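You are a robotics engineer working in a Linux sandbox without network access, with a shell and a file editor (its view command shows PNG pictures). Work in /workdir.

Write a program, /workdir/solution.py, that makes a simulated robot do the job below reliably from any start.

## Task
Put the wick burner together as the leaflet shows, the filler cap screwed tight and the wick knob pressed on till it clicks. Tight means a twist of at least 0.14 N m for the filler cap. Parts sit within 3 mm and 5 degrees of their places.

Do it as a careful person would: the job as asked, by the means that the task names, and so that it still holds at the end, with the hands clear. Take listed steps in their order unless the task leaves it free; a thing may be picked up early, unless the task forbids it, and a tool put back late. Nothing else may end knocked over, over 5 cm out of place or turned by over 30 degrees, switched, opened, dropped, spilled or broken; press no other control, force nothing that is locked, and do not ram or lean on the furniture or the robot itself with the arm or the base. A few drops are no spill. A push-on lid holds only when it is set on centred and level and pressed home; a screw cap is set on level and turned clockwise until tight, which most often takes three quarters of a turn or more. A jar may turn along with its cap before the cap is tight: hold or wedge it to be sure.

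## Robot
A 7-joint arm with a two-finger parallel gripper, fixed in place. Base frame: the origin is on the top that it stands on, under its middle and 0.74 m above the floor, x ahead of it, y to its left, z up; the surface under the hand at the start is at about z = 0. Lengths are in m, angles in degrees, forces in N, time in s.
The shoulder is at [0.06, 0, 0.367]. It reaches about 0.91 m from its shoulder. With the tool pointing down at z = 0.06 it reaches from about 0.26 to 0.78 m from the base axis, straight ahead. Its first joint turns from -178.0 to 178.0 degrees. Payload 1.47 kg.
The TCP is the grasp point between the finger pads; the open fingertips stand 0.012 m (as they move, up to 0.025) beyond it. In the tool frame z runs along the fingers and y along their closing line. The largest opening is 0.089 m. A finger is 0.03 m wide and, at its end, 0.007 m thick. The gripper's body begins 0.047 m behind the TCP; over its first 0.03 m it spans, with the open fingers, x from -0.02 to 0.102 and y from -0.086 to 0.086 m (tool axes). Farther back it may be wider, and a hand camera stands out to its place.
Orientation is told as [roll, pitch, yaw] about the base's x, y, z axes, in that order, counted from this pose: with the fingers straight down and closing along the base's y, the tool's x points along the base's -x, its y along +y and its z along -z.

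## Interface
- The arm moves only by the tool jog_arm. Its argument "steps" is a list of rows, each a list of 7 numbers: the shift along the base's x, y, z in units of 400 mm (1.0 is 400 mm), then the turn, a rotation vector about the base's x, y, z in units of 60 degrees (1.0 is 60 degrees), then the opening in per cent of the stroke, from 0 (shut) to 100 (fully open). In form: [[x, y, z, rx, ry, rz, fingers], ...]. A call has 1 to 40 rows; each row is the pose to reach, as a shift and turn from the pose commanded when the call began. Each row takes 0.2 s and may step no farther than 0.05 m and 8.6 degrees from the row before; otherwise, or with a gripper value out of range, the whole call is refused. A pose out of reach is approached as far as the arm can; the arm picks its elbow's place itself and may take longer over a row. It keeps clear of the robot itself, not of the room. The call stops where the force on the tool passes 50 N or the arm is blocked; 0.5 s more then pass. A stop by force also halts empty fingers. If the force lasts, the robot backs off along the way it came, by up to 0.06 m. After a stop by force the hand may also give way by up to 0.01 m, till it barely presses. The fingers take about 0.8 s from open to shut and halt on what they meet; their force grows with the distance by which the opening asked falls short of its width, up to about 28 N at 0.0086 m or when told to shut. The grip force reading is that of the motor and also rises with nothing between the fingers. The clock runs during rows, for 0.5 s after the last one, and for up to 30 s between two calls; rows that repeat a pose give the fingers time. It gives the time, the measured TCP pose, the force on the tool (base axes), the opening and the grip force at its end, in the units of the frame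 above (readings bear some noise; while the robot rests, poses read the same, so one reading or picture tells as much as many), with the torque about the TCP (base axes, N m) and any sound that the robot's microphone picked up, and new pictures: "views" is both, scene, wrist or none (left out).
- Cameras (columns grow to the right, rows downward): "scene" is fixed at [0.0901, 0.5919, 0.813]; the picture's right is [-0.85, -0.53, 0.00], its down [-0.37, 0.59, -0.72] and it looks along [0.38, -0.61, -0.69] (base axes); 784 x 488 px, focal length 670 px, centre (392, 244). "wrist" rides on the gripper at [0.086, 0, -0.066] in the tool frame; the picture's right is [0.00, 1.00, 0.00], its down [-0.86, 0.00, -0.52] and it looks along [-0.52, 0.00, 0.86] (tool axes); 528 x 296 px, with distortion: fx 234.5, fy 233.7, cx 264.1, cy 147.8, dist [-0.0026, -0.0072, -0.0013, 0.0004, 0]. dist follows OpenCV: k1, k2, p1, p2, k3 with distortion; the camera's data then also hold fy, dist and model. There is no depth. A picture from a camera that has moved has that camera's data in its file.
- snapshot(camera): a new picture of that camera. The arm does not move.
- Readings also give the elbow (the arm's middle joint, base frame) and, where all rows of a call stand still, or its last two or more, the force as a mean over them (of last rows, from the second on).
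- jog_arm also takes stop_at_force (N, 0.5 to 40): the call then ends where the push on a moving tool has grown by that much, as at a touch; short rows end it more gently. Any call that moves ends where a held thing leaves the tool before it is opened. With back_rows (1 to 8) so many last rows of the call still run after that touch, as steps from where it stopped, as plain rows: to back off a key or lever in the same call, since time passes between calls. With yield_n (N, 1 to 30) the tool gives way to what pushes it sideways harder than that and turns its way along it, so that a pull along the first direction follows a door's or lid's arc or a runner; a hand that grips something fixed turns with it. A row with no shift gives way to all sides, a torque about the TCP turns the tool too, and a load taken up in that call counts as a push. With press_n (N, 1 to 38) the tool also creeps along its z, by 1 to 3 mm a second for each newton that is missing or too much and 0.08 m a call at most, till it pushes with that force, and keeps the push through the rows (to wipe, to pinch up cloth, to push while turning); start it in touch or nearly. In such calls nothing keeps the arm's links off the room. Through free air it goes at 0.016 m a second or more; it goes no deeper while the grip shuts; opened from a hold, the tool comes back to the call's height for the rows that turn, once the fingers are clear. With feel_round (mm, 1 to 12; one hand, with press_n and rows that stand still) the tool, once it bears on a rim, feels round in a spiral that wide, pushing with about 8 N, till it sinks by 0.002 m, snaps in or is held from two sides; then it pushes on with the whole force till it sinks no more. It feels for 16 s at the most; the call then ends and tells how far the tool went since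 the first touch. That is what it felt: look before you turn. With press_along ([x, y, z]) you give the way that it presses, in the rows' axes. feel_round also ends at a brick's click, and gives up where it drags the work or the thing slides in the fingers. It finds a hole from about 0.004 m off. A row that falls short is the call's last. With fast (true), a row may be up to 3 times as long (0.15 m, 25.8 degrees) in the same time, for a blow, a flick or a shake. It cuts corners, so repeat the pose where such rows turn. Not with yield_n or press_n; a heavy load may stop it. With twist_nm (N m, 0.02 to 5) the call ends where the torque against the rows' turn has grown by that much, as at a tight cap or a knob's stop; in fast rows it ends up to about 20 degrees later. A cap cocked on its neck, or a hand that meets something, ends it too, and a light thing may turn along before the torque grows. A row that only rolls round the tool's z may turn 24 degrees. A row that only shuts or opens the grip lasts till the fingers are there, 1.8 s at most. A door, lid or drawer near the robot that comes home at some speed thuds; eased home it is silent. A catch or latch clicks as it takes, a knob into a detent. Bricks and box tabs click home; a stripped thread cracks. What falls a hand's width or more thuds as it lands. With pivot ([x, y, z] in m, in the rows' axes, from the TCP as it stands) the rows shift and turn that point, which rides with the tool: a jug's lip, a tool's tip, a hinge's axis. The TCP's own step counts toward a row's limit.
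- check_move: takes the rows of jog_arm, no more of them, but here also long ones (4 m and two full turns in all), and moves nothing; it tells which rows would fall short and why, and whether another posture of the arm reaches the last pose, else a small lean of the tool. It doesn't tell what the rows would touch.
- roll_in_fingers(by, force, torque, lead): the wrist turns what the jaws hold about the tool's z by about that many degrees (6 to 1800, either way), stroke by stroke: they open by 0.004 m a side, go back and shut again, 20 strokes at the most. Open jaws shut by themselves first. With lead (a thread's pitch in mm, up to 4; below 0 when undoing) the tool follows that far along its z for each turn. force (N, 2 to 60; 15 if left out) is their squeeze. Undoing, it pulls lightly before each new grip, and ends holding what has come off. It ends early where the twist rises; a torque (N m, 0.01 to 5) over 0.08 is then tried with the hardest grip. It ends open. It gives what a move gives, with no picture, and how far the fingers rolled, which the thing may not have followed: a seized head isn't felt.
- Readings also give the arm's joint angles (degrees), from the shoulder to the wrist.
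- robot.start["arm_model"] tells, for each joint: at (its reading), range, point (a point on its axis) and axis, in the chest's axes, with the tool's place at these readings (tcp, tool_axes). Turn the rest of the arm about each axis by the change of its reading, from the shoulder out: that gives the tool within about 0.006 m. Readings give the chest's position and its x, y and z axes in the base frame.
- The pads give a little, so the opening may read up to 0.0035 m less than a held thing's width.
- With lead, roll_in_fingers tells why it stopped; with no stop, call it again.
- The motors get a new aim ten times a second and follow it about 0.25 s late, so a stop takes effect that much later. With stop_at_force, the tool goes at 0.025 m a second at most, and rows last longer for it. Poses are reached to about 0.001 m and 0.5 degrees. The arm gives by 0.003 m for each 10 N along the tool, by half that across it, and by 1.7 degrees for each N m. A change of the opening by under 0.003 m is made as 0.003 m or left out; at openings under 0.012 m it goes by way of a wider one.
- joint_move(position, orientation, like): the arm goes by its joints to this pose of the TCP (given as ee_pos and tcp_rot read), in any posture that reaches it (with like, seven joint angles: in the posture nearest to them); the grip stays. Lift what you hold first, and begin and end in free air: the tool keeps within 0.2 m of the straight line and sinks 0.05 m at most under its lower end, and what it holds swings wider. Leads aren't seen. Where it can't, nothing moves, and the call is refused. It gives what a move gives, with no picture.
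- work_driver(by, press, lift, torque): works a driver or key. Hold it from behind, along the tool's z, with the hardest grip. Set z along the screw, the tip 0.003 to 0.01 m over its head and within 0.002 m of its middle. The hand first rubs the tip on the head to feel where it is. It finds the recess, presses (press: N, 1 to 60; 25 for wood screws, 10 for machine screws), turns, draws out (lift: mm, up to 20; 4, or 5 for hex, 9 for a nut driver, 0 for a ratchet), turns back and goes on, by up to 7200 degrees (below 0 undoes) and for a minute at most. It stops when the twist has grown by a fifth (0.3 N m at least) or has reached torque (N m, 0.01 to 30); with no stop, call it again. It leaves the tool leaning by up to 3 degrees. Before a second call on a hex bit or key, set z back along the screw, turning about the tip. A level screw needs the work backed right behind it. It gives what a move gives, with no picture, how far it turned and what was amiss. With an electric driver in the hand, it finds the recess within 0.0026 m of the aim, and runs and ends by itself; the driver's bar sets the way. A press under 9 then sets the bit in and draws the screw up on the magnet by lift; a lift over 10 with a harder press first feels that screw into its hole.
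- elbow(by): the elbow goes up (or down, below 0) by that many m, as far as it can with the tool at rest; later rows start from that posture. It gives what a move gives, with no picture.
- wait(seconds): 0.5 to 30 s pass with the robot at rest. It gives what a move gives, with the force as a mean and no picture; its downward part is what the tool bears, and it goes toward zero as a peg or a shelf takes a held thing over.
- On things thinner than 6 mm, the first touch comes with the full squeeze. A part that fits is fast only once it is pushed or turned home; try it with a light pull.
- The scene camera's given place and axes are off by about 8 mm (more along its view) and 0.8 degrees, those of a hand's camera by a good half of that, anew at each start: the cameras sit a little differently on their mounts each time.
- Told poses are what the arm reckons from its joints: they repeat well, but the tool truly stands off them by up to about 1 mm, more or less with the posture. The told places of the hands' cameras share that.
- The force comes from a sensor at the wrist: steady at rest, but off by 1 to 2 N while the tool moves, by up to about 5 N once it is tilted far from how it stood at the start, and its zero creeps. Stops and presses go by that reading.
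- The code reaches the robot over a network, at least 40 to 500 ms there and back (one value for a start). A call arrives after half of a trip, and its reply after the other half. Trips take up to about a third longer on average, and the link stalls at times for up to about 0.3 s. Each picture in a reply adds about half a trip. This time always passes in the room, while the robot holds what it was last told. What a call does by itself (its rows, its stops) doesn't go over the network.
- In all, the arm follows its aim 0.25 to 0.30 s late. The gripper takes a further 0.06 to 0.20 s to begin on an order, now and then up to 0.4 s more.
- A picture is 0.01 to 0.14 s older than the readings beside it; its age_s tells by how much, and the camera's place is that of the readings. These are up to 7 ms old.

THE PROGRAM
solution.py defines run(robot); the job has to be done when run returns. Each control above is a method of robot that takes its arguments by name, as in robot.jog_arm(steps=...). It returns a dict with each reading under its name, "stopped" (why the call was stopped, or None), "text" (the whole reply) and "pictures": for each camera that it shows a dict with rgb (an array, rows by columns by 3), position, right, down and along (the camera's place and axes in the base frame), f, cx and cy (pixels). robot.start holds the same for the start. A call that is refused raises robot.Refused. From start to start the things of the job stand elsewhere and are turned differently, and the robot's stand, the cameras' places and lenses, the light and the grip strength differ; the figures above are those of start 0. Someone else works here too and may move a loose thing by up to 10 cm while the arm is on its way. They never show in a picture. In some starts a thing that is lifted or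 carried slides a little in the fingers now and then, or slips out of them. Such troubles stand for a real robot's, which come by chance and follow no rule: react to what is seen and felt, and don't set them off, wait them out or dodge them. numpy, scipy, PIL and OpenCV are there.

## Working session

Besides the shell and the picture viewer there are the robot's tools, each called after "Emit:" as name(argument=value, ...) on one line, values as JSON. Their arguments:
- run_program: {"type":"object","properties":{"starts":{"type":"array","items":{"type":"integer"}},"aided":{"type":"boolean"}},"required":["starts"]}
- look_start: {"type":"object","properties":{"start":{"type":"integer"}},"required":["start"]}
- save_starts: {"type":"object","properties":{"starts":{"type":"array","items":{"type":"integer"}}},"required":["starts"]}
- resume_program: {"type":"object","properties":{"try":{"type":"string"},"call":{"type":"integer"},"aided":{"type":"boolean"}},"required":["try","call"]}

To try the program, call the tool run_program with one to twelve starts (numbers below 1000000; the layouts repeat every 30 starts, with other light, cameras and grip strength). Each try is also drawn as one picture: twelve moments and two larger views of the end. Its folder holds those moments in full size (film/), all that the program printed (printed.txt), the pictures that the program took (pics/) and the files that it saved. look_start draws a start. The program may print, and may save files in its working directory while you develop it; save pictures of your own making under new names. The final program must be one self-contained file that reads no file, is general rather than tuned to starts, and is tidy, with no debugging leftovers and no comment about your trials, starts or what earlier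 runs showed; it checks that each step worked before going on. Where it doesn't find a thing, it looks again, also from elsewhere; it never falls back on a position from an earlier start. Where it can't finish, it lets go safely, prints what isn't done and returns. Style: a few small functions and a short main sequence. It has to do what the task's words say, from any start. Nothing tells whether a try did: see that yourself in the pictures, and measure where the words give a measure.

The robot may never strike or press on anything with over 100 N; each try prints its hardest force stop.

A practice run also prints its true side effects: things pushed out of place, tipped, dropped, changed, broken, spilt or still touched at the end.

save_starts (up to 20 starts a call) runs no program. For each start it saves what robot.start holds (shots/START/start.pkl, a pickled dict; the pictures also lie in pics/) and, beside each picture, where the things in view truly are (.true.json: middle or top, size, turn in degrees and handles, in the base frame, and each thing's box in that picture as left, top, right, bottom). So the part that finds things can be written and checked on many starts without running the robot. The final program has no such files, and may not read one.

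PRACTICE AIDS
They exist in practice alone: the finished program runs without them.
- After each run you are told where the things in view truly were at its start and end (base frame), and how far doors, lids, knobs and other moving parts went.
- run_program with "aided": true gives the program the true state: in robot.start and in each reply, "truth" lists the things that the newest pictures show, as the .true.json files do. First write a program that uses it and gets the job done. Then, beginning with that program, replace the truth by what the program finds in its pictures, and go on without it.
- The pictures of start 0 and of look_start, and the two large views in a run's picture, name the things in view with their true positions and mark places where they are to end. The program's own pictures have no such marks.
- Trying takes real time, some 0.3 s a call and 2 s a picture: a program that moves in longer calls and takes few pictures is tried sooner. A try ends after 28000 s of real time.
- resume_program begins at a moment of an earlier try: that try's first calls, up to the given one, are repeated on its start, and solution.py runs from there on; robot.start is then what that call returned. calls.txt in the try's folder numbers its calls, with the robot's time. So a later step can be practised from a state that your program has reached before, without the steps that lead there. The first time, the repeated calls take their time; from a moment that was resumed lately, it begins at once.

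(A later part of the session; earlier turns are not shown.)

```bash
cd /workdir && ls && wc -l dev/* && cat build.sh && cat dev/p0_head.py dev/p1_shapes.py dev/p1b_parts.py
```

```text
build.sh
dev
pics
runs
shots
solution.py
start0
tmp
   42 dev/base.py
   42 dev/devlog.py
   17 dev/e1.py
   17 dev/e10.py
   14 dev/e11.py
   14 dev/e12.py
   34 dev/e13.py
   26 dev/e2.py
   40 dev/e3.py
   27 dev/e4.py
   25 dev/e5.py
   18 dev/e6.py
   15 dev/e7.py
   22 dev/e8.py
   10 dev/e9.py
   14 dev/main.py
   71 dev/p0_head.py
   93 dev/p1_shapes.py
   95 dev/p1b_parts.py
  181 dev/p2_vision.py
  221 dev/p3_arm.py
  312 dev/p4_job.py
  316 dev/p5_steps.py
 1666 total
#!/bin/sh
cd /workdir; cat dev/p0_head.py dev/p1_shapes.py dev/p1b_parts.py dev/p2_vision.py dev/p3_arm.py dev/p4_job.py dev/p5_steps.py dev/devlog.py dev/${1:-main}.py > solution.py; python -m pyflakes solution.py 2>/dev/null; python -c "exec(open('/workdir/solution.py').read())"
"""Assembles the wick burner in the leaflet's order: wicks, filler cap, knob, sleeves, spreader, shield, pan support.

Lengths are in m and angles in degrees. A pose is [x, y, z, rotation vector] in the base frame, with the
origin at the middle of a part's foot. The hand is aimed by its heading (the way its camera sticks out) and
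its lean about the closing line (above 0 the camera rises).
"""
from collections import namedtuple
from contextlib import suppress
from copy import copy
from operator import itemgetter

import cv2
import numpy as np
from scipy.linalg import null_space
from scipy.optimize import least_squares
from scipy.spatial.transform import Rotation

UP = np.array([0.0, 0.0, 1.0])
first = itemgetter(0)


class Trouble(Exception):
    """A step did not work."""


class Blocked(Trouble):
    """There is no way for the hand."""


class Lost(Trouble):
    """A part has left the fingers or its seat."""

    def __init__(self, name, place):
        super().__init__(f"the {name} has slipped away")
        self.name, self.place = name, place


def turn(vector):
    return Rotation.from_rotvec(vector, degrees=True).as_matrix()


def angles(matrix):
    return Rotation.from_matrix(matrix).as_rotvec(degrees=True)


def polar(radius, angle, z=0.0):
    angle = np.radians(angle)
    return np.stack(np.broadcast_arrays(radius * np.cos(angle), radius * np.sin(angle), z), -1)


def bearing(vector):
    return np.degrees(np.arctan2(vector[1], vector[0]))


def wrap(angle, period=360):
    return (angle + period / 2) % period - period / 2


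def apart(a, b):
    """Level distance."""
    return np.linalg.norm(np.asarray(a)[..., :2] - np.asarray(b)[..., :2], axis=-1)


def upright(point, yaw=0.0):
    return np.array([*point[:3], 0.0, 0.0, yaw])


def placed(points, pose):
    return np.asarray(points) @ turn(pose[3:]).T + pose[:3]


# ---------------------------------------------------------------- the things' shapes

# A solid is an upright cylinder or tube. An edge gives, for a place of the eye, points on it with their directions
# along it and outward, and the tone of which its inner side has more. A shape is searched for in steps of pitch and,
# over the period in which it repeats itself, of swing. The solids of a rough shape only enclose it.
Solid = namedtuple("Solid", "r z0 z1 at bore", defaults=(np.zeros(3), 0.0))
Shape = namedtuple("Shape", "solids edges pitch period swing rough", defaults=(0.004, 1, 1, False))
# A tone weighs a picture's red, green, blue and grain.
LIGHT, BRASS, RED, MESH = np.array([[1 / 3, 1 / 3, 1 / 3, 0], [0.5, 0.3, -0.8, 0], [1, -1, 0, 0], [0, 0, 0, 0.4]])
DARK, GREEN = -LIGHT, -RED
STEEL, IRON = LIGHT / 2 - BRASS, DARK / 4 - BRASS


def rim(r, z, tone, half=0, at=np.zeros(3)):
    """A level circle; half keeps the part that faces the eye (1) or faces away (-1)."""
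    outward = polar(1, np.linspace(0, 360, int(16 + 800 * r), endpoint=False))
    points = at + r * outward + z * UP
    along, tones = np.cross(UP, outward), np.tile(tone, (len(points), 1))

    def edge(eye):
        keep = half * ((eye - points) * outward).sum(1) >= 0
        return points[keep], along[keep], outward[keep], tones[keep]
    return edge


def line(start, end, outward, tone):
    count = int(3 + 150 * np.linalg.norm(end - start))
    along = (end - start) / np.linalg.norm(end - start)
    return np.linspace(start, end, count), *(np.tile(v, (count, 1)) for v in (along, outward, tone))


def face(start, end, height, tone):
    """An upright face on the right of a line. Its lower edge shows if the eye sees the face, else its upper edge."""
    outward = polar(1, bearing(end - start) - 90)
    lower, upper = (line(start + z * UP, end + z * UP, outward, tone) for z in (0, height))
    return lambda eye: lower if (eye - start) @ outward > 0 else upper


def block(length, width, height, tone):
    corners = np.array([(1, 1, 0), (-1, 1, 0), (-1, -1, 0), (1, -1, 0)]) * [length, width, 0] / 2
    return [face(corners[k - 1], corners[k], height, tone) for k in range(4)]


def flanks(r, z0, z1, tone, at=np.zeros(3)):
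    """The two lines that bound an upright cylinder."""
    def edge(eye):
        spread = np.degrees(np.arccos(r / max(r, apart(eye, at))))
        sides = polar(1, bearing(eye - at) + np.array([-spread, spread]))
        lines = [line(at + r * side + z0 * UP, at + r * side + z1 * UP, side, tone) for side in sides]
        return [np.concatenate(part)[:None if spread else 0] for part in zip(*lines)]
    return edge


def contour(profile, tone):
    """The outline of a convex turned part whose corners have these radii and heights."""
    corners = np.vstack([polar(r, np.arange(0, 360, 10), z) for r, z in profile])
    middle, shares = corners.mean(0), np.arange(40) / 40

    def edge(eye):
        flat = (corners - eye) @ null_space([middle - eye]) / ((corners - eye) @ (middle - eye))[:, None]
        ring = cv2.convexHull(np.float32(flat), returnPoints=False).ravel()
        way = apart(flat[ring], flat[np.roll(ring, 1)]).cumsum()
        points, ahead = (np.transpose([np.interp(shares + step, way / way[-1], x, period=1) for x in corners[ring].T])
                         for step in (0, 0.005))
        return points, ahead - points, points - middle, np.tile(tone, (len(points), 1))
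    return edge


def mouth(bore):
    """The dark hole in a part's foot, which shows only from below."""
    hole = rim(bore, 0, DARK)
    return lambda eye: [values[:None if eye[2] < -0.3 * apart(eye, UP) else 0] for values in hole(eye)]


def blade(angle, r0, r1, tone):
    """The two faces of an arm of the pan support."""
    ends, beside = polar(np.array([r0, r1]), angle, 0.0147), polar(0.00275, angle - 90)
    return [face(*(ends + beside), 0.0106, tone), face(*(ends[::-1] - beside), 0.0106, tone)]


def moved(edge, pose):
    axes = turn(pose[3:])

    def moved_edge(eye):
        points, along, outward, tones = edge((eye - pose[:3]) @ axes)
        return points @ axes.T + pose[:3], along @ axes.T, outward @ axes.T, tones
    return moved_edge


def solids_at(shape, pose):
    return [s._replace(at=placed(s.at, pose) * [1, 1, 0], z0=s.z0 + pose[2], z1=s.z1 + pose[2]) for s in shape.solids]


def sleeve(r, bore, height):
    return Shape([Solid(r, 0, height, bore=bore)],
                 [rim(r, height, STEEL), rim(bore, height, DARK - STEEL), flanks(r, 0.01, height - 0.005, DARK),
                  rim(r, 0, DARK, 1)], 0.003)


def knob(tone):
    return Shape([Solid(0.0128, 0, 0.021)], [contour(KNOB, tone)], rough=True)


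def spreader(tone):
    return Shape([Solid(0.0271, 0.0052, 0.0088), Solid(0.0105, 0.01, 0.024)],
                 [rim(0.0271, 0.0088, tone, -1), rim(0.0271, 0.0052, tone, 1)])


def support(tone):
    blades = [edge for angle in range(0, 360, 60) for edge in blade(angle, 0.041 if angle % 120 else 0.054, 0.066, tone)]
    return Shape([Solid(0.0762, 0, 0.0112, bore=0.0698), *(Solid(0.0086, 0, 0.012, at) for at in POSTS)],
                 [rim(0.0762, 0.0112, tone, -1), rim(0.0762, 0, tone, 1), rim(0.0698, 0.0112, -tone, 1),
                  rim(0.0698, 0, -tone, -1), *blades, *(rim(0.0086, 0.012, tone, -1, at) for at in POSTS)],
                 0.005, 120, 120)


KNOB = [(0.006, 0), (0.0116, 0.0037), (0.0127, 0.0178), (0.0098, 0.021)]
TUBES, POSTS = polar(0.033, np.arange(30, 360, 60)), polar(0.082, np.arange(60, 360, 120))
NECK, SPINDLE, THREAD = polar(0.086, 120), polar(0.086, 0), 0.006
DRUM = Shape([Solid(0.1046, 0, 0.0492)],
             [rim(0.1056, 0.0492, GREEN, -1), rim(0.1056, 0, GREEN, 1), flanks(0.1056, 0.005, 0.045, GREEN),
              rim(0.0564, 0.06, RED)], 0.012)
TANK = Shape(
    [*DRUM.solids, Solid(0.056, 0, 0.0655, bore=0.0464), Solid(0.0182, 0, 0.068),
     Solid(0.0097, 0, 0.0643, NECK), Solid(0.003, 0, 0.07, SPINDLE),
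     *(Solid(0.008, 0, 0.08, at) for at in TUBES), *(Solid(0.005, 0, 0.172, at) for at in POSTS)],
    [rim(0.1056, 0.0492, GREEN, -1), rim(0.0564, 0.0655, RED, -1), rim(0.0464, 0.0655, DARK, -1),
     rim(0.0182, 0.068, LIGHT), rim(0.0097, 0.0643, BRASS, -1, NECK), rim(0.0091, 0.0562, BRASS, 0, SPINDLE),
     *(rim(r, 0.08, tone, 0, at) for at in TUBES for r, tone in ((0.008, LIGHT), (0.005, DARK))),
     *(flanks(0.0049, 0.06, 0.155, DARK, at) for at in POSTS)], 0.005, 360, 360)

HOLES = np.array([(x, y, 0.004) for y in (-0.018, 0.018) for x in (-0.036, 0, 0.036)])
HOLDER = Shape([Solid(0.027, 0, 0.021, at * [1, 1, 0]) for at in HOLES],
               block(0.112, 0.076, 0.022, RED), 0.008, 180, 15)

SLOPE = np.array([0.0295, 0, 0.1325, 0, 63.2, 0])
DRAWINGS = [(-0.069, -0.157, 0.023), (0.023, -0.155, 0.025), (0.02, -0.053, 0.025), (0.015, 0.146, 0.027),
            (0.106, -0.154, 0.024), (0.1, -0.026, 0.034), (0.099, 0.126, 0.035)]
SHEET = Shape([], [moved(edge, SLOPE) for edge in block(0.297, 0.42, 0, STEEL)
                   + [rim(r, 0, DARK, 0, np.array([x, y, 0])) for x, y, r in DRAWINGS]], 0.02, 360, 15)
LEAFLET = Shape([Solid(0.04, 0, z, np.array([0.064 - z / 2, y, 0]))
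                 for y in np.linspace(-0.18, 0.18, 10) for z in np.linspace(0.04, 0.26, 6)], [])

WICK = Shape([Solid(0.0068, 0.018, 0.0316), Solid(0.0039, 0.03, 0.042)],
             [rim(0.0068, 0.0316, BRASS, -1), flanks(0.0068, 0.02, 0.0306, BRASS), rim(0.0068, 0.018, BRASS, 1),
              rim(0.0039, 0.0415, LIGHT, -1), flanks(0.0039, 0.034, 0.041, LIGHT)], 0.002)
CAP = Shape([Solid(0.0146, 0, 0.017)],
            [rim(0.0146, 0.017, BRASS, -1), rim(0.0146, 0.001, BRASS, 1), flanks(0.0146, 0.002, 0.015, BRASS)])
SHIELD = Shape([Solid(0.0619, 0, 0.098, bore=0.0586)],
               [rim(0.0619, 0.098, RED, -1), flanks(0.0613, 0.005, 0.093, RED), rim(0.0619, 0, RED, 1)], 0.008)

# A part is gripped with the fingertips at height tip, across its middle or at its wall, which has that radius, in
# any of the directions that are step apart; a leaning hand reaches ahead of the middle. On the way down to its seat,
# its foot may come to rest on a ledge. A fallen part is tipped over an edge that is brink from its middle.
Part = namedtuple("Part", "name shape tip width wall seat ledge step ahead brink hole", defaults=(10, 0.012, 0, None))
PARTS = {part.name: part for part in [
    *(Part(f"wick {k + 1}", WICK, 0.020, 0.014, 0, at + 0.06 * UP, 0.08) for k, at in enumerate(TUBES)),
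    Part("filler cap", CAP, 0.003, 0.030, 0, NECK + 0.059 * UP, 0.0643),
    Part("wick knob", knob(IRON), 0.004, 0.026, 0, SPINDLE + 0.059 * UP, 0.07),
    Part("narrow sleeve", sleeve(0.0241, 0.0208, 0.072), 0.052, 0.048, 0, 0.058 * UP, 0.08),
    Part("wide sleeve", sleeve(0.0446, 0.0413, 0.0776), 0.061, 0.006, 0.0416, 0.058 * UP, 0.0655),
    Part("flame spreader", spreader(IRON), 0.015, 0.021, 0, 0.123 * UP, 0.13),
    Part("wind shield", SHIELD, 0.081, 0.005, 0.0593, 0.052 * UP, 0.0655),
    Part("pan support", support(2 * IRON), 0.004, 0.026, 0.0627, 0.16 * UP, 0.172, 120)]}
WICKS = list(PARTS)[:6]
# Two parts stand out from the tank by other tones than from the table.
FITTED = {"wick knob": knob(RED + IRON), "flame spreader": spreader(LIGHT)}


def fallen(name, tone, bore=0.0, profile=None, tilt=90):
    """A round part on its side with its top towards y and, if it has a hole of that bore in its foot, on its head."""
    part = PARTS[name]
    r, height = part.shape.solids[0].r, part.shape.solids[0].z1
    on_side = np.r_[r * UP - turn([-tilt, 0, 0]) @ UP * height / 2, -tilt, 0, 0]
    on_head = np.array([0, 0, height, 180, 0, 0])
    edge = contour(profile or [(r, 0), (r, height)], tone)
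    shape = Shape([Solid(np.hypot(r, height / 2), 0, 2 * r)], [moved(edge, on_side)], part.shape.pitch, 180, 20, True)
    holes = [Shape([], [moved(mouth(bore), pose)]) if bore else None for pose in (on_side, on_head)]
    tip, ahead = (r - 0.022, (0.004 - height / 2) / 0.56) if part.wall else (r / 4, 0)
    lying = part._replace(shape=shape, tip=tip, step=180, ahead=ahead, brink=height / 2, hole=holes[0])
    return lying, part._replace(brink=r, hole=holes[1]) if bore else None


FALLEN = {name: fallen(name, *look) for name, *look in [
    ("filler cap", BRASS, 0.0105), ("wick knob", IRON, 0.0035, KNOB, 78), ("narrow sleeve", DARK), ("wide sleeve", DARK),
    ("wind shield", RED)]}
```

```bash
cd /workdir && cat dev/p2_vision.py dev/p3_arm.py
```

```text
# ---------------------------------------------------------------- seeing

def sample(image, pixels, mode):
    if not pixels.size:
        return np.zeros(pixels.shape[:2] + image.shape[2:])
    return cv2.remap(image, pixels.astype(np.float32), None, mode, borderMode=cv2.BORDER_REPLICATE)


class Shot:
    """A picture with its camera. mount is the camera's true offset: shift and turn in its own axes."""

    def __init__(self, picture, mount=np.zeros(6), masked=()):
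        self.data, self.mount = picture, mount
        rgb = cv2.GaussianBlur(picture["rgb"].astype(np.float32), (0, 0), 0.6)
        grey = np.log(rgb.mean(-1) + 8)
        self.layers = np.dstack([rgb, 600 * cv2.blur(np.abs(grey - cv2.medianBlur(grey, 5)), (3, 3))])
        self.free = np.zeros(grey.shape, np.uint8)
        self.free[3:-3, 3:-3] = 1
        for corners in masked:
            self.mask(corners)

    def mask(self, corners):
        hull = cv2.convexHull(np.int32(self.project(corners).round()))
        cv2.fillConvexPoly(self.free, hull, 0)
        cv2.polylines(self.free, [hull], True, 0, 5)

    def without(self, solids, pose=np.zeros(6)):
        """A copy in which what the solids cover is masked."""
        shot, around = copy(self), np.arange(0, 360, 15)
        shot.free = self.free.copy()
        for s in solids:
            for sector in around[:, None] + [0, 15] if s.bore else [around]:
                corners = np.vstack([polar(r, sector, z) for r in (s.bore, s.r) for z in (s.z0, s.z1)])
                shot.mask(placed(s.at + corners, pose))
        return shot

    def camera(self, mount=None):
        mount = self.mount if mount is None else mount
        axes = np.array([self.data[k] for k in ("right", "down", "along")]).T
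        return self.data["position"] + axes @ mount[:3], axes @ turn(mount[3:])

    def project(self, points, mount=None):
        eye, axes = self.camera(mount)
        seen = (points - eye) @ axes
        x, y = np.moveaxis(np.clip(seen[..., :2] / np.maximum(seen[..., 2:], 1e-3), -1.6, 1.6), -1, 0)
        k1, k2, p1, p2, k3 = self.data.get("dist", np.zeros(5))
        r2 = x * x + y * y
        gain = 1 + r2 * (k1 + r2 * (k2 + r2 * k3))
        column = self.data["f"] * (x * gain + 2 * p1 * x * y + p2 * (r2 + 2 * x * x))
        row = self.data.get("fy", self.data["f"]) * (y * gain + p1 * (r2 + 2 * y * y) + 2 * p2 * x * y)
        return np.stack([column + self.data["cx"], row + self.data["cy"]], -1)

    def colour(self, pixels):
        return sample(self.layers, pixels, cv2.INTER_LINEAR)

    def hue(self, pixels):
        colour = np.log(self.colour(pixels)[..., :3] + 8)
        return colour - colour.mean(-1, keepdims=True)

    def shows(self, pixels):
        return sample(self.free, pixels, cv2.INTER_NEAREST) > 0

    def covers(self, points):
        """Whether the points lie in the picture or near it."""
        return (np.abs(self.project(points) / self.free.shape[::-1] - 0.5) < 0.68).all(-1)

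    def contrast(self, pixels, normals, tones, width):
        """How much more of its tone the inner side of each edge has, from -1 to 1."""
        step = np.log((self.colour(pixels - width * normals) + 8) / (self.colour(pixels + width * normals) + 8))
        return np.tanh((step * tones).sum(-1) / 0.15)


def hidden(points, eye, solids, margin=-3e-4):
    """Which points any of the solids, grown by the margin, hides from the eye."""
    if not solids:
        return np.zeros(len(points), bool)
    r, z0, z1, at, bore = (np.array(values) for values in zip(*solids))
    start, ray = points[:, None] - at, (eye - points)[:, None]
    low, high = np.sort([(z - start[..., 2]) / ray[..., 2] for z in (z0 - margin, z1 + margin)], 0).clip(0, 1)
    nearest = (-(start * ray)[..., :2].sum(-1) / (ray[..., :2] ** 2).sum(-1)).clip(low, high)
    least, *ends = (apart(start, -along[..., None] * ray) for along in (nearest, low, high))
    return ((high > low) & (least < r + margin) & (np.maximum(*ends) > bore - margin)).any(1)


def outline(shape, pose, shot):
    """The edges that a shot shows of a shape: points in the shape's frame, outward normals in the picture, tones."""
    eye = (shot.camera()[0] - pose[:3]) @ turn(pose[3:])
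    points, along, outward, tones = (np.concatenate(part) for part in zip(*(edge(eye) for edge in shape.edges)))
    pixels, ahead, beside = (shot.project(placed(points + 1e-4 * d, pose)) for d in (0, along, outward))
    normals = (ahead - pixels)[:, ::-1] * [1, -1]
    normals *= np.sign(((beside - pixels) * normals).sum(1, keepdims=True))
    normals /= np.linalg.norm(normals, axis=1, keepdims=True) + 1e-12
    clear = ~hidden(points + 0.001 * (eye - points) / np.linalg.norm(eye), eye, [] if shape.rough else shape.solids)
    return points[clear], normals[clear], tones[clear]


def match(shape, pose, shots, shifts=np.zeros((1, 3)), slack=0.0):
    """How well the shape's edges show, up to 1, at each shift from the pose, if they may be off by slack."""
    total, weight = np.zeros((2, len(shifts)))
    for shot in shots:
        if shot.covers(pose[:3] + shifts).any():
            points, normals, tones = outline(shape, pose, shot)
            pixels = shot.project(placed(points, pose) + shifts[:, None])
            shown = shot.shows(pixels) / max(len(points), 1)
            width = 1.2 + slack * shot.data["f"] / np.linalg.norm(shot.camera()[0] - pose[:3])
            total += (shot.contrast(pixels, normals, tones, width) * shown).sum(1)
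            weight += shown.sum(1)
    return total / (weight + 0.2 * len(shots))


def search(shape, shots, middle, span, step, yaws, merit=lambda places: 1):
    """Upright poses within span of middle at which the shape shows well, the best first. merit weighs places."""
    def grid(count, pitch):
        ticks = (np.arange(count) - (count - 1) / 2) * pitch
        return np.array([(x, y, 0) for x in ticks for y in ticks])

    tiles = int(np.ceil(span / min(15 * step, 0.1)))
    count = int(np.ceil(2 * span / step / tiles))
    shifts, found = grid(count, step), []
    for tile in middle[:3] + grid(tiles, count * step):
        weights = merit(tile + shifts)
        for yaw in yaws if np.max(weights) > 0.3 else ():
            scores = weights * match(shape, upright(tile, yaw), shots, shifts, 0.4 * step)
            found.append((scores.max(), upright(tile + shifts[scores.argmax()], yaw)))
    return [pose for _, pose in sorted(found, key=first, reverse=True)]


def trace(shape, pose, shot, reach):
    """Pairs points of the shape's outline with the nearest fitting edge pixels within reach."""
    points, normals, tones = outline(shape, pose, shot)
    offsets = np.arange(-reach, reach + 0.1, 0.25)
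    across = normals[:, None]
    pixels = shot.project(placed(points, pose))[:, None] + offsets[:, None] * across
    slope = np.linalg.norm((shot.colour(pixels - 0.6 * across) - shot.colour(pixels + 0.6 * across))[..., :3], axis=-1)
    peak = (slope[:, 1:-1] >= slope[:, :-2]) & (slope[:, 1:-1] > slope[:, 2:])
    fitting = shot.contrast(pixels, across, tones[:, None], 1.0) > 0.25
    merit = (slope * fitting * shot.shows(pixels) / (1 + (offsets / reach) ** 2))[:, 1:-1] * peak
    each, best = np.arange(len(points)), merit.argmax(1) + 1
    before, top, after = (slope[each, best + k] for k in (-1, 0, 1))
    nudge = 0.125 * (after - before) / np.maximum(2 * top - before - after, 1e-6)
    good = merit.max(1) > 3
    return points[good], normals[good], (pixels[each, best] + nudge[:, None] * normals)[good]


def refine(shape, pose, shots, freedom, reaches=(4, 2.5, 1.5, 1.5)):
    """Fits the pose to the pictures. Each row of freedom is a way in which it may differ, at its likely size."""
    def changed(x):
        change = x @ freedom
        return np.r_[pose[:3] + change[:3], angles(turn(change[3:]) @ turn(pose[3:]))]

    def misfit(x):
        return np.concatenate([((shot.project(placed(points, changed(x))) - pixels) * normals).sum(1)
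                               for shot, (points, normals, pixels) in zip(shots, pairs)] + [0.5 * x])

    x = np.zeros(len(freedom))
    for reach in reaches:
        pairs = [trace(shape, changed(x), shot, reach) for shot in shots]
        x = least_squares(misfit, x, loss="soft_l1", f_scale=0.2 * reach, xtol=1e-4).x
    return changed(x)


LEVEL = np.diag([0.01, 0.01, 0, 0, 0, 5])[[0, 1, 5]]
LOOSE = np.diag([0.01, 0.01, 0.01, 2, 2, 5])


def spot(shape, shots, near, span, swing=0):
    """The match and the upright pose of a shape whose pose is nearly known."""
    yaws = near[5] + 4 * np.arange(-int(swing / 4), int(swing / 4) + 1)
    pose = refine(shape, search(shape, shots, near, span, 0.002, yaws)[0], shots, LEVEL[:2 + (shape.period > 1)])
    return match(shape, pose, shots)[0], pose


def find(shape, shots, near, span, merit=lambda places: 1, swing=180):
    """The match and the upright pose of a shape within span of a place and within swing of its turn."""
    turns = wrap(np.arange(0, shape.period, shape.swing), shape.period)
    yaws = near[5] + turns[np.abs(turns) <= swing]
    found = [spot(shape, shots, pose, shape.pitch, min(swing, 0.6 * shape.swing))
             for pose in search(shape, shots, near, span, shape.pitch, yaws, merit)[:4]]
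    return max([(score * np.max(merit(pose[None, :3])), pose) for score, pose in found], key=first, default=(0, near))


# ---------------------------------------------------------------- the arm

STROKE = 0.089
HIGH = 0.30
SHOULDER = np.array([0.06, 0.0, 0.367])
PLINTH = Solid(0.07, 0, 0.3, SHOULDER * [1, 1, 0])
LENS, GAZE = np.array([0.086, 0.0, -0.066]), np.array([-0.423, 0.0, 0.906])
# Boxes (low corner, high corner) in the tool frame round the camera, its bracket, the palm, its plug and the wrist.
BODY = [([0.066, -0.018, -0.092], [0.104, 0.018, -0.046]), ([0.030, -0.010, -0.135], [0.080, 0.010, -0.070]),
        ([-0.030, -0.058, -0.170], [0.030, 0.058, -0.062]), ([-0.062, -0.020, -0.170], [0.042, 0.020, -0.080]),
        ([-0.055, -0.055, -0.330], [0.055, 0.055, -0.170])]


def attitude(heading, lean=0.0):
    """The tool's axes, as columns."""
    return turn(heading * UP) @ np.diag([1.0, -1.0, -1.0]) @ turn([0, lean, 0])


def heading_of(axes):
    return bearing(axes[:, 1]) + 90


def lean_of(axes):
    return np.degrees(np.arccos(min(1, -axes[2, 2])))


def way_up(axes):
    """The hand's way out for each unit of height: straight up, and backwards too if it leans far."""
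    return UP - axes[:, 2] * [1, 1, 0] * (lean_of(axes) > 20)


def outward_of(tcp, axes):
    """The bearing of the wrist from the shoulder."""
    return bearing(tcp - 0.27 * axes[:, 2] - SHOULDER)


def twist_of(tcp, axes):
    """About how far the last joint is from its mid range."""
    return wrap(heading_of(axes) - outward_of(tcp, axes))


def posture(tcp, axes):
    """The bends of the shoulder, the elbow and the wrist at a hand pose, elbow on top, and points along the forearm."""
    side = polar(1, outward_of(tcp, axes) + 90)
    offset = np.cross(axes[:, 2], side)
    wrist = tcp - 0.247 * axes[:, 2] - 0.076 * offset / np.linalg.norm(offset) - SHOULDER
    span = np.linalg.norm(wrist)
    cosines = [wrist[2] / span, (span ** 2 - 0.0347) / (0.5954 * span), (span ** 2 - 0.212) / 0.2091]
    slope, rise, bend = np.degrees(np.arccos(np.clip(cosines, -1, 1)))
    shoulder, elbow = slope - rise - 10.2, bend + 23
    along = turn((shoulder + elbow) * side) @ UP
    forearm = [wrist - back * along + out * side
               for back in np.arange(0, 0.35, 0.02) for out in ((-0.055, 0, 0.035) if back < 0.11 else (0,))]
    return (shoulder, elbow, np.degrees(np.arccos(along @ axes[:, 2]))), SHOULDER + forearm


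def summit(tcp, axes, height):
    """The pose at a height above a hand pose, with no forward lean and drawn in as far as the arm's reach asks."""
    if tcp[2] < height - 0.01 and axes[2, 0] > 0:
        axes = attitude(heading_of(axes))
    top = tcp + max(height - tcp[2], 0) * way_up(axes)
    while top[2] > tcp[2] and posture(top, axes)[0][1] < 45:
        top -= polar(0.01, outward_of(top, axes))
    return top, axes


def fingertip(gap):
    """How far the fingers reach beyond the TCP."""
    return np.sqrt(0.055 ** 2 - (gap / 2 - 0.009) ** 2) - 0.030


def finger_boxes(gap):
    """Boxes round both fingers and their links."""
    tip, y = fingertip(gap), gap / 2
    one = [([-0.015, y, tip - 0.018], [0.015, y + 0.007, tip]),
           ([-0.016, y, tip - 0.038], [0.016, y + 0.013, tip - 0.018]),
           ([-0.017, y, tip - 0.052], [0.017, y + 0.028, tip - 0.038]),
           ([-0.020, y, -0.085], [0.020, y + 0.040, tip - 0.052])]
    return [np.array(box) * [1, way, 1] for box in one for way in (1, -1)]


def box_points(box, pitch):
    """Points on a box's faces."""
    ticks = [np.linspace(a, b, 2 + int(abs(b - a) / pitch)) for a, b in zip(*box)]
    points = np.stack(np.meshgrid(*ticks), -1).reshape(-1, 3)
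    return points[(points[:, None] == box).any((1, 2))]


def facing(point, heading, lean, distance):
    """The hand pose from which the camera has a point in clear view above the fingers."""
    axes = attitude(heading, lean)
    return point - axes @ (LENS + distance * GAZE), axes


def in_hand(tcp, axes, pose):
    """A pose in the tool frame."""
    return np.r_[(pose[:3] - tcp) @ axes, angles(axes.T @ turn(pose[3:]))]


def hand_for(hold, pose):
    """The hand pose that puts what it holds at a pose."""
    axes = turn(pose[3:]) @ turn(hold[3:]).T
    return pose[:3] - axes @ hold[:3], axes


class Arm:
    """The robot with its latest readings. hold is the pose in the tool frame of the part that it holds."""

    def __init__(self, robot):
        self.robot, self.reply, self.opening = robot, robot.start, 0.0
        self.mount, self.part, self.hold, self.tried = np.zeros(6), None, None, []

    @property
    def tcp(self):
        return np.array(self.reply["ee_pos"])

    @property
    def axes(self):
        return Rotation.from_euler("xyz", self.reply["tcp_rot"], degrees=True).as_matrix() @ np.diag([-1, 1, -1])

    @property
    def carried(self):
        """The pose of the held part."""
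        return np.r_[self.tcp + self.axes @ self.hold[:3], angles(self.axes @ turn(self.hold[3:]))]

    @property
    def high(self):
        """The height at which the hand and what it holds pass over everything."""
        return HIGH + (np.linalg.norm(self.hold[[0, 2]]) if self.part else 0)

    def path(self, stops, pace, sweep=8.0):
        """Poses through the stops, on arcs round the shoulder, spinning the way round that the last joint allows."""
        tcp, axes, joint, poses = self.tcp, self.axes, self.reply["joint angles"][6], []
        twist = wrap(twist_of(tcp, axes) + joint) - joint
        for end, end_axes in stops:
            swing = wrap(outward_of(end, end_axes) - outward_of(tcp, axes))
            spin = twist_of(end, end_axes) - twist
            spin = wrap(spin) if abs(wrap(spin)) < 20 else spin
            shift = turn(-swing * UP) @ (end - SHOULDER) - (tcp - SHOULDER)
            tilt = angles((turn((swing + spin) * UP) @ axes).T @ end_axes)
            length = np.linalg.norm(shift) + np.radians(abs(swing)) * apart([tcp, end], SHOULDER).max()
            count = int(max(length / pace, (max(abs(spin), abs(swing + spin)) + np.linalg.norm(tilt)) / sweep)) + 1
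            poses += [(SHOULDER + turn(s * swing * UP) @ (tcp - SHOULDER + s * shift),
                       turn(s * (swing + spin) * UP) @ axes @ turn(s * tilt)) for s in np.arange(1, count + 1) / count]
            tcp, axes, twist = end, end_axes, twist + spin
        return poses

    def rows(self, poses):
        opening = 100 * self.opening / STROKE
        return [[*((tcp - self.tcp) / 0.4).tolist(), *(angles(axes @ self.axes.T) / 60).tolist(), opening]
                for tcp, axes in poses]

    def reaches(self, stops):
        text = self.robot.check_move(steps=self.rows(self.path(stops, 0.2, 45)))["text"]
        if "every row is in reach" not in text: note("   ?", text[18:110].replace("\n", " ")) #DBG
        return "every row is in reach" in text

    def jog(self, poses, **feel):
        """Tells whether the hand got through the poses. Only a move that feels its way may be stopped."""
        self.reply = self.robot.jog_arm(steps=self.rows(poses), **feel)
        if self.part and self.reply["finger_gap"] < max(self.part.width - 0.006, 0.0012):
            name, self.part = self.part.name, None
            raise Lost(name, self.carried)
        if self.reply["stopped"] and not feel:
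            raise Trouble(self.reply["stopped"])
        return not self.reply["stopped"] and "out of reach" not in self.reply["text"]

    def follow(self, stops, pace=0.035, rest=0, **feel):
        poses = self.path(stops, pace)
        poses += poses[-1:] * rest
        count = 40 if pace < 0.01 else 18
        return all(self.jog(poses[k:k + count], **feel) for k in range(0, len(poses), count))

    def move(self, tcp, axes=None, **options):
        return self.follow([(tcp, self.axes if axes is None else axes)], **options)

    def touch(self, tcp, axes, pace=0.004):
        """Feels its way to a pose, trying again after each stop until it gets no farther."""
        before = np.inf
        while np.linalg.norm(self.tcp - before) > 0.001:
            before = self.tcp
            if self.move(tcp, axes, pace=pace, rest=1, stop_at_force=4):
                return True
        return False

    def stay(self, **feel):
        self.jog([(self.tcp, self.axes)] * 3, **feel)

    def route(self, tcp, axes):
        """Stops that lead to a pose over the top of everything."""
        return [summit(self.tcp, self.axes, self.high), summit(tcp, axes, self.high), (tcp, axes)]

    def travel(self, tcp, axes):
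        return self.follow(self.route(tcp, axes), rest=1)

    def home(self, outward):
        """Rises and takes up an easy posture, with the elbow on top."""
        tcp, axes = SHOULDER * [1, 1, 0] + polar(0.42, outward, self.high + 0.06), attitude(outward)
        if not self.travel(tcp, axes) or np.abs(self.reply["joint angles"][2::2]).max() > 15:
            orientation = Rotation.from_matrix(axes @ np.diag([-1, 1, -1])).as_euler("xyz", degrees=True)
            with suppress(self.robot.Refused):
                self.reply = self.robot.joint_move(position=tcp.tolist(), orientation=orientation.tolist(),
                                                   like=[float(outward), 0, 0, 115, 0, 65, 0])
            if np.abs(self.reply["joint angles"][2::2]).max() > 15: note("home failed", self.reply["joint angles"]) #DBG

    def set_opening(self, opening):
        self.part, self.opening = None, opening
        self.stay()

    def shot(self, whole=False):
        """A picture from the hand camera, with the fingers masked and, unless whole, what they hold."""
        picture = self.robot.snapshot(camera="wrist")["pictures"]["wrist"]
        fingers = [self.tcp + box_points(box, 1) @ self.axes.T for box in finger_boxes(self.reply["finger_gap"])]
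        shot = Shot(picture, self.mount, fingers)
        return shot.without(self.part.shape.solids, self.carried) if self.part and not whole else shot

    def view(self, tcp, axes):
        self.travel(tcp, axes)
        return self.shot()
```

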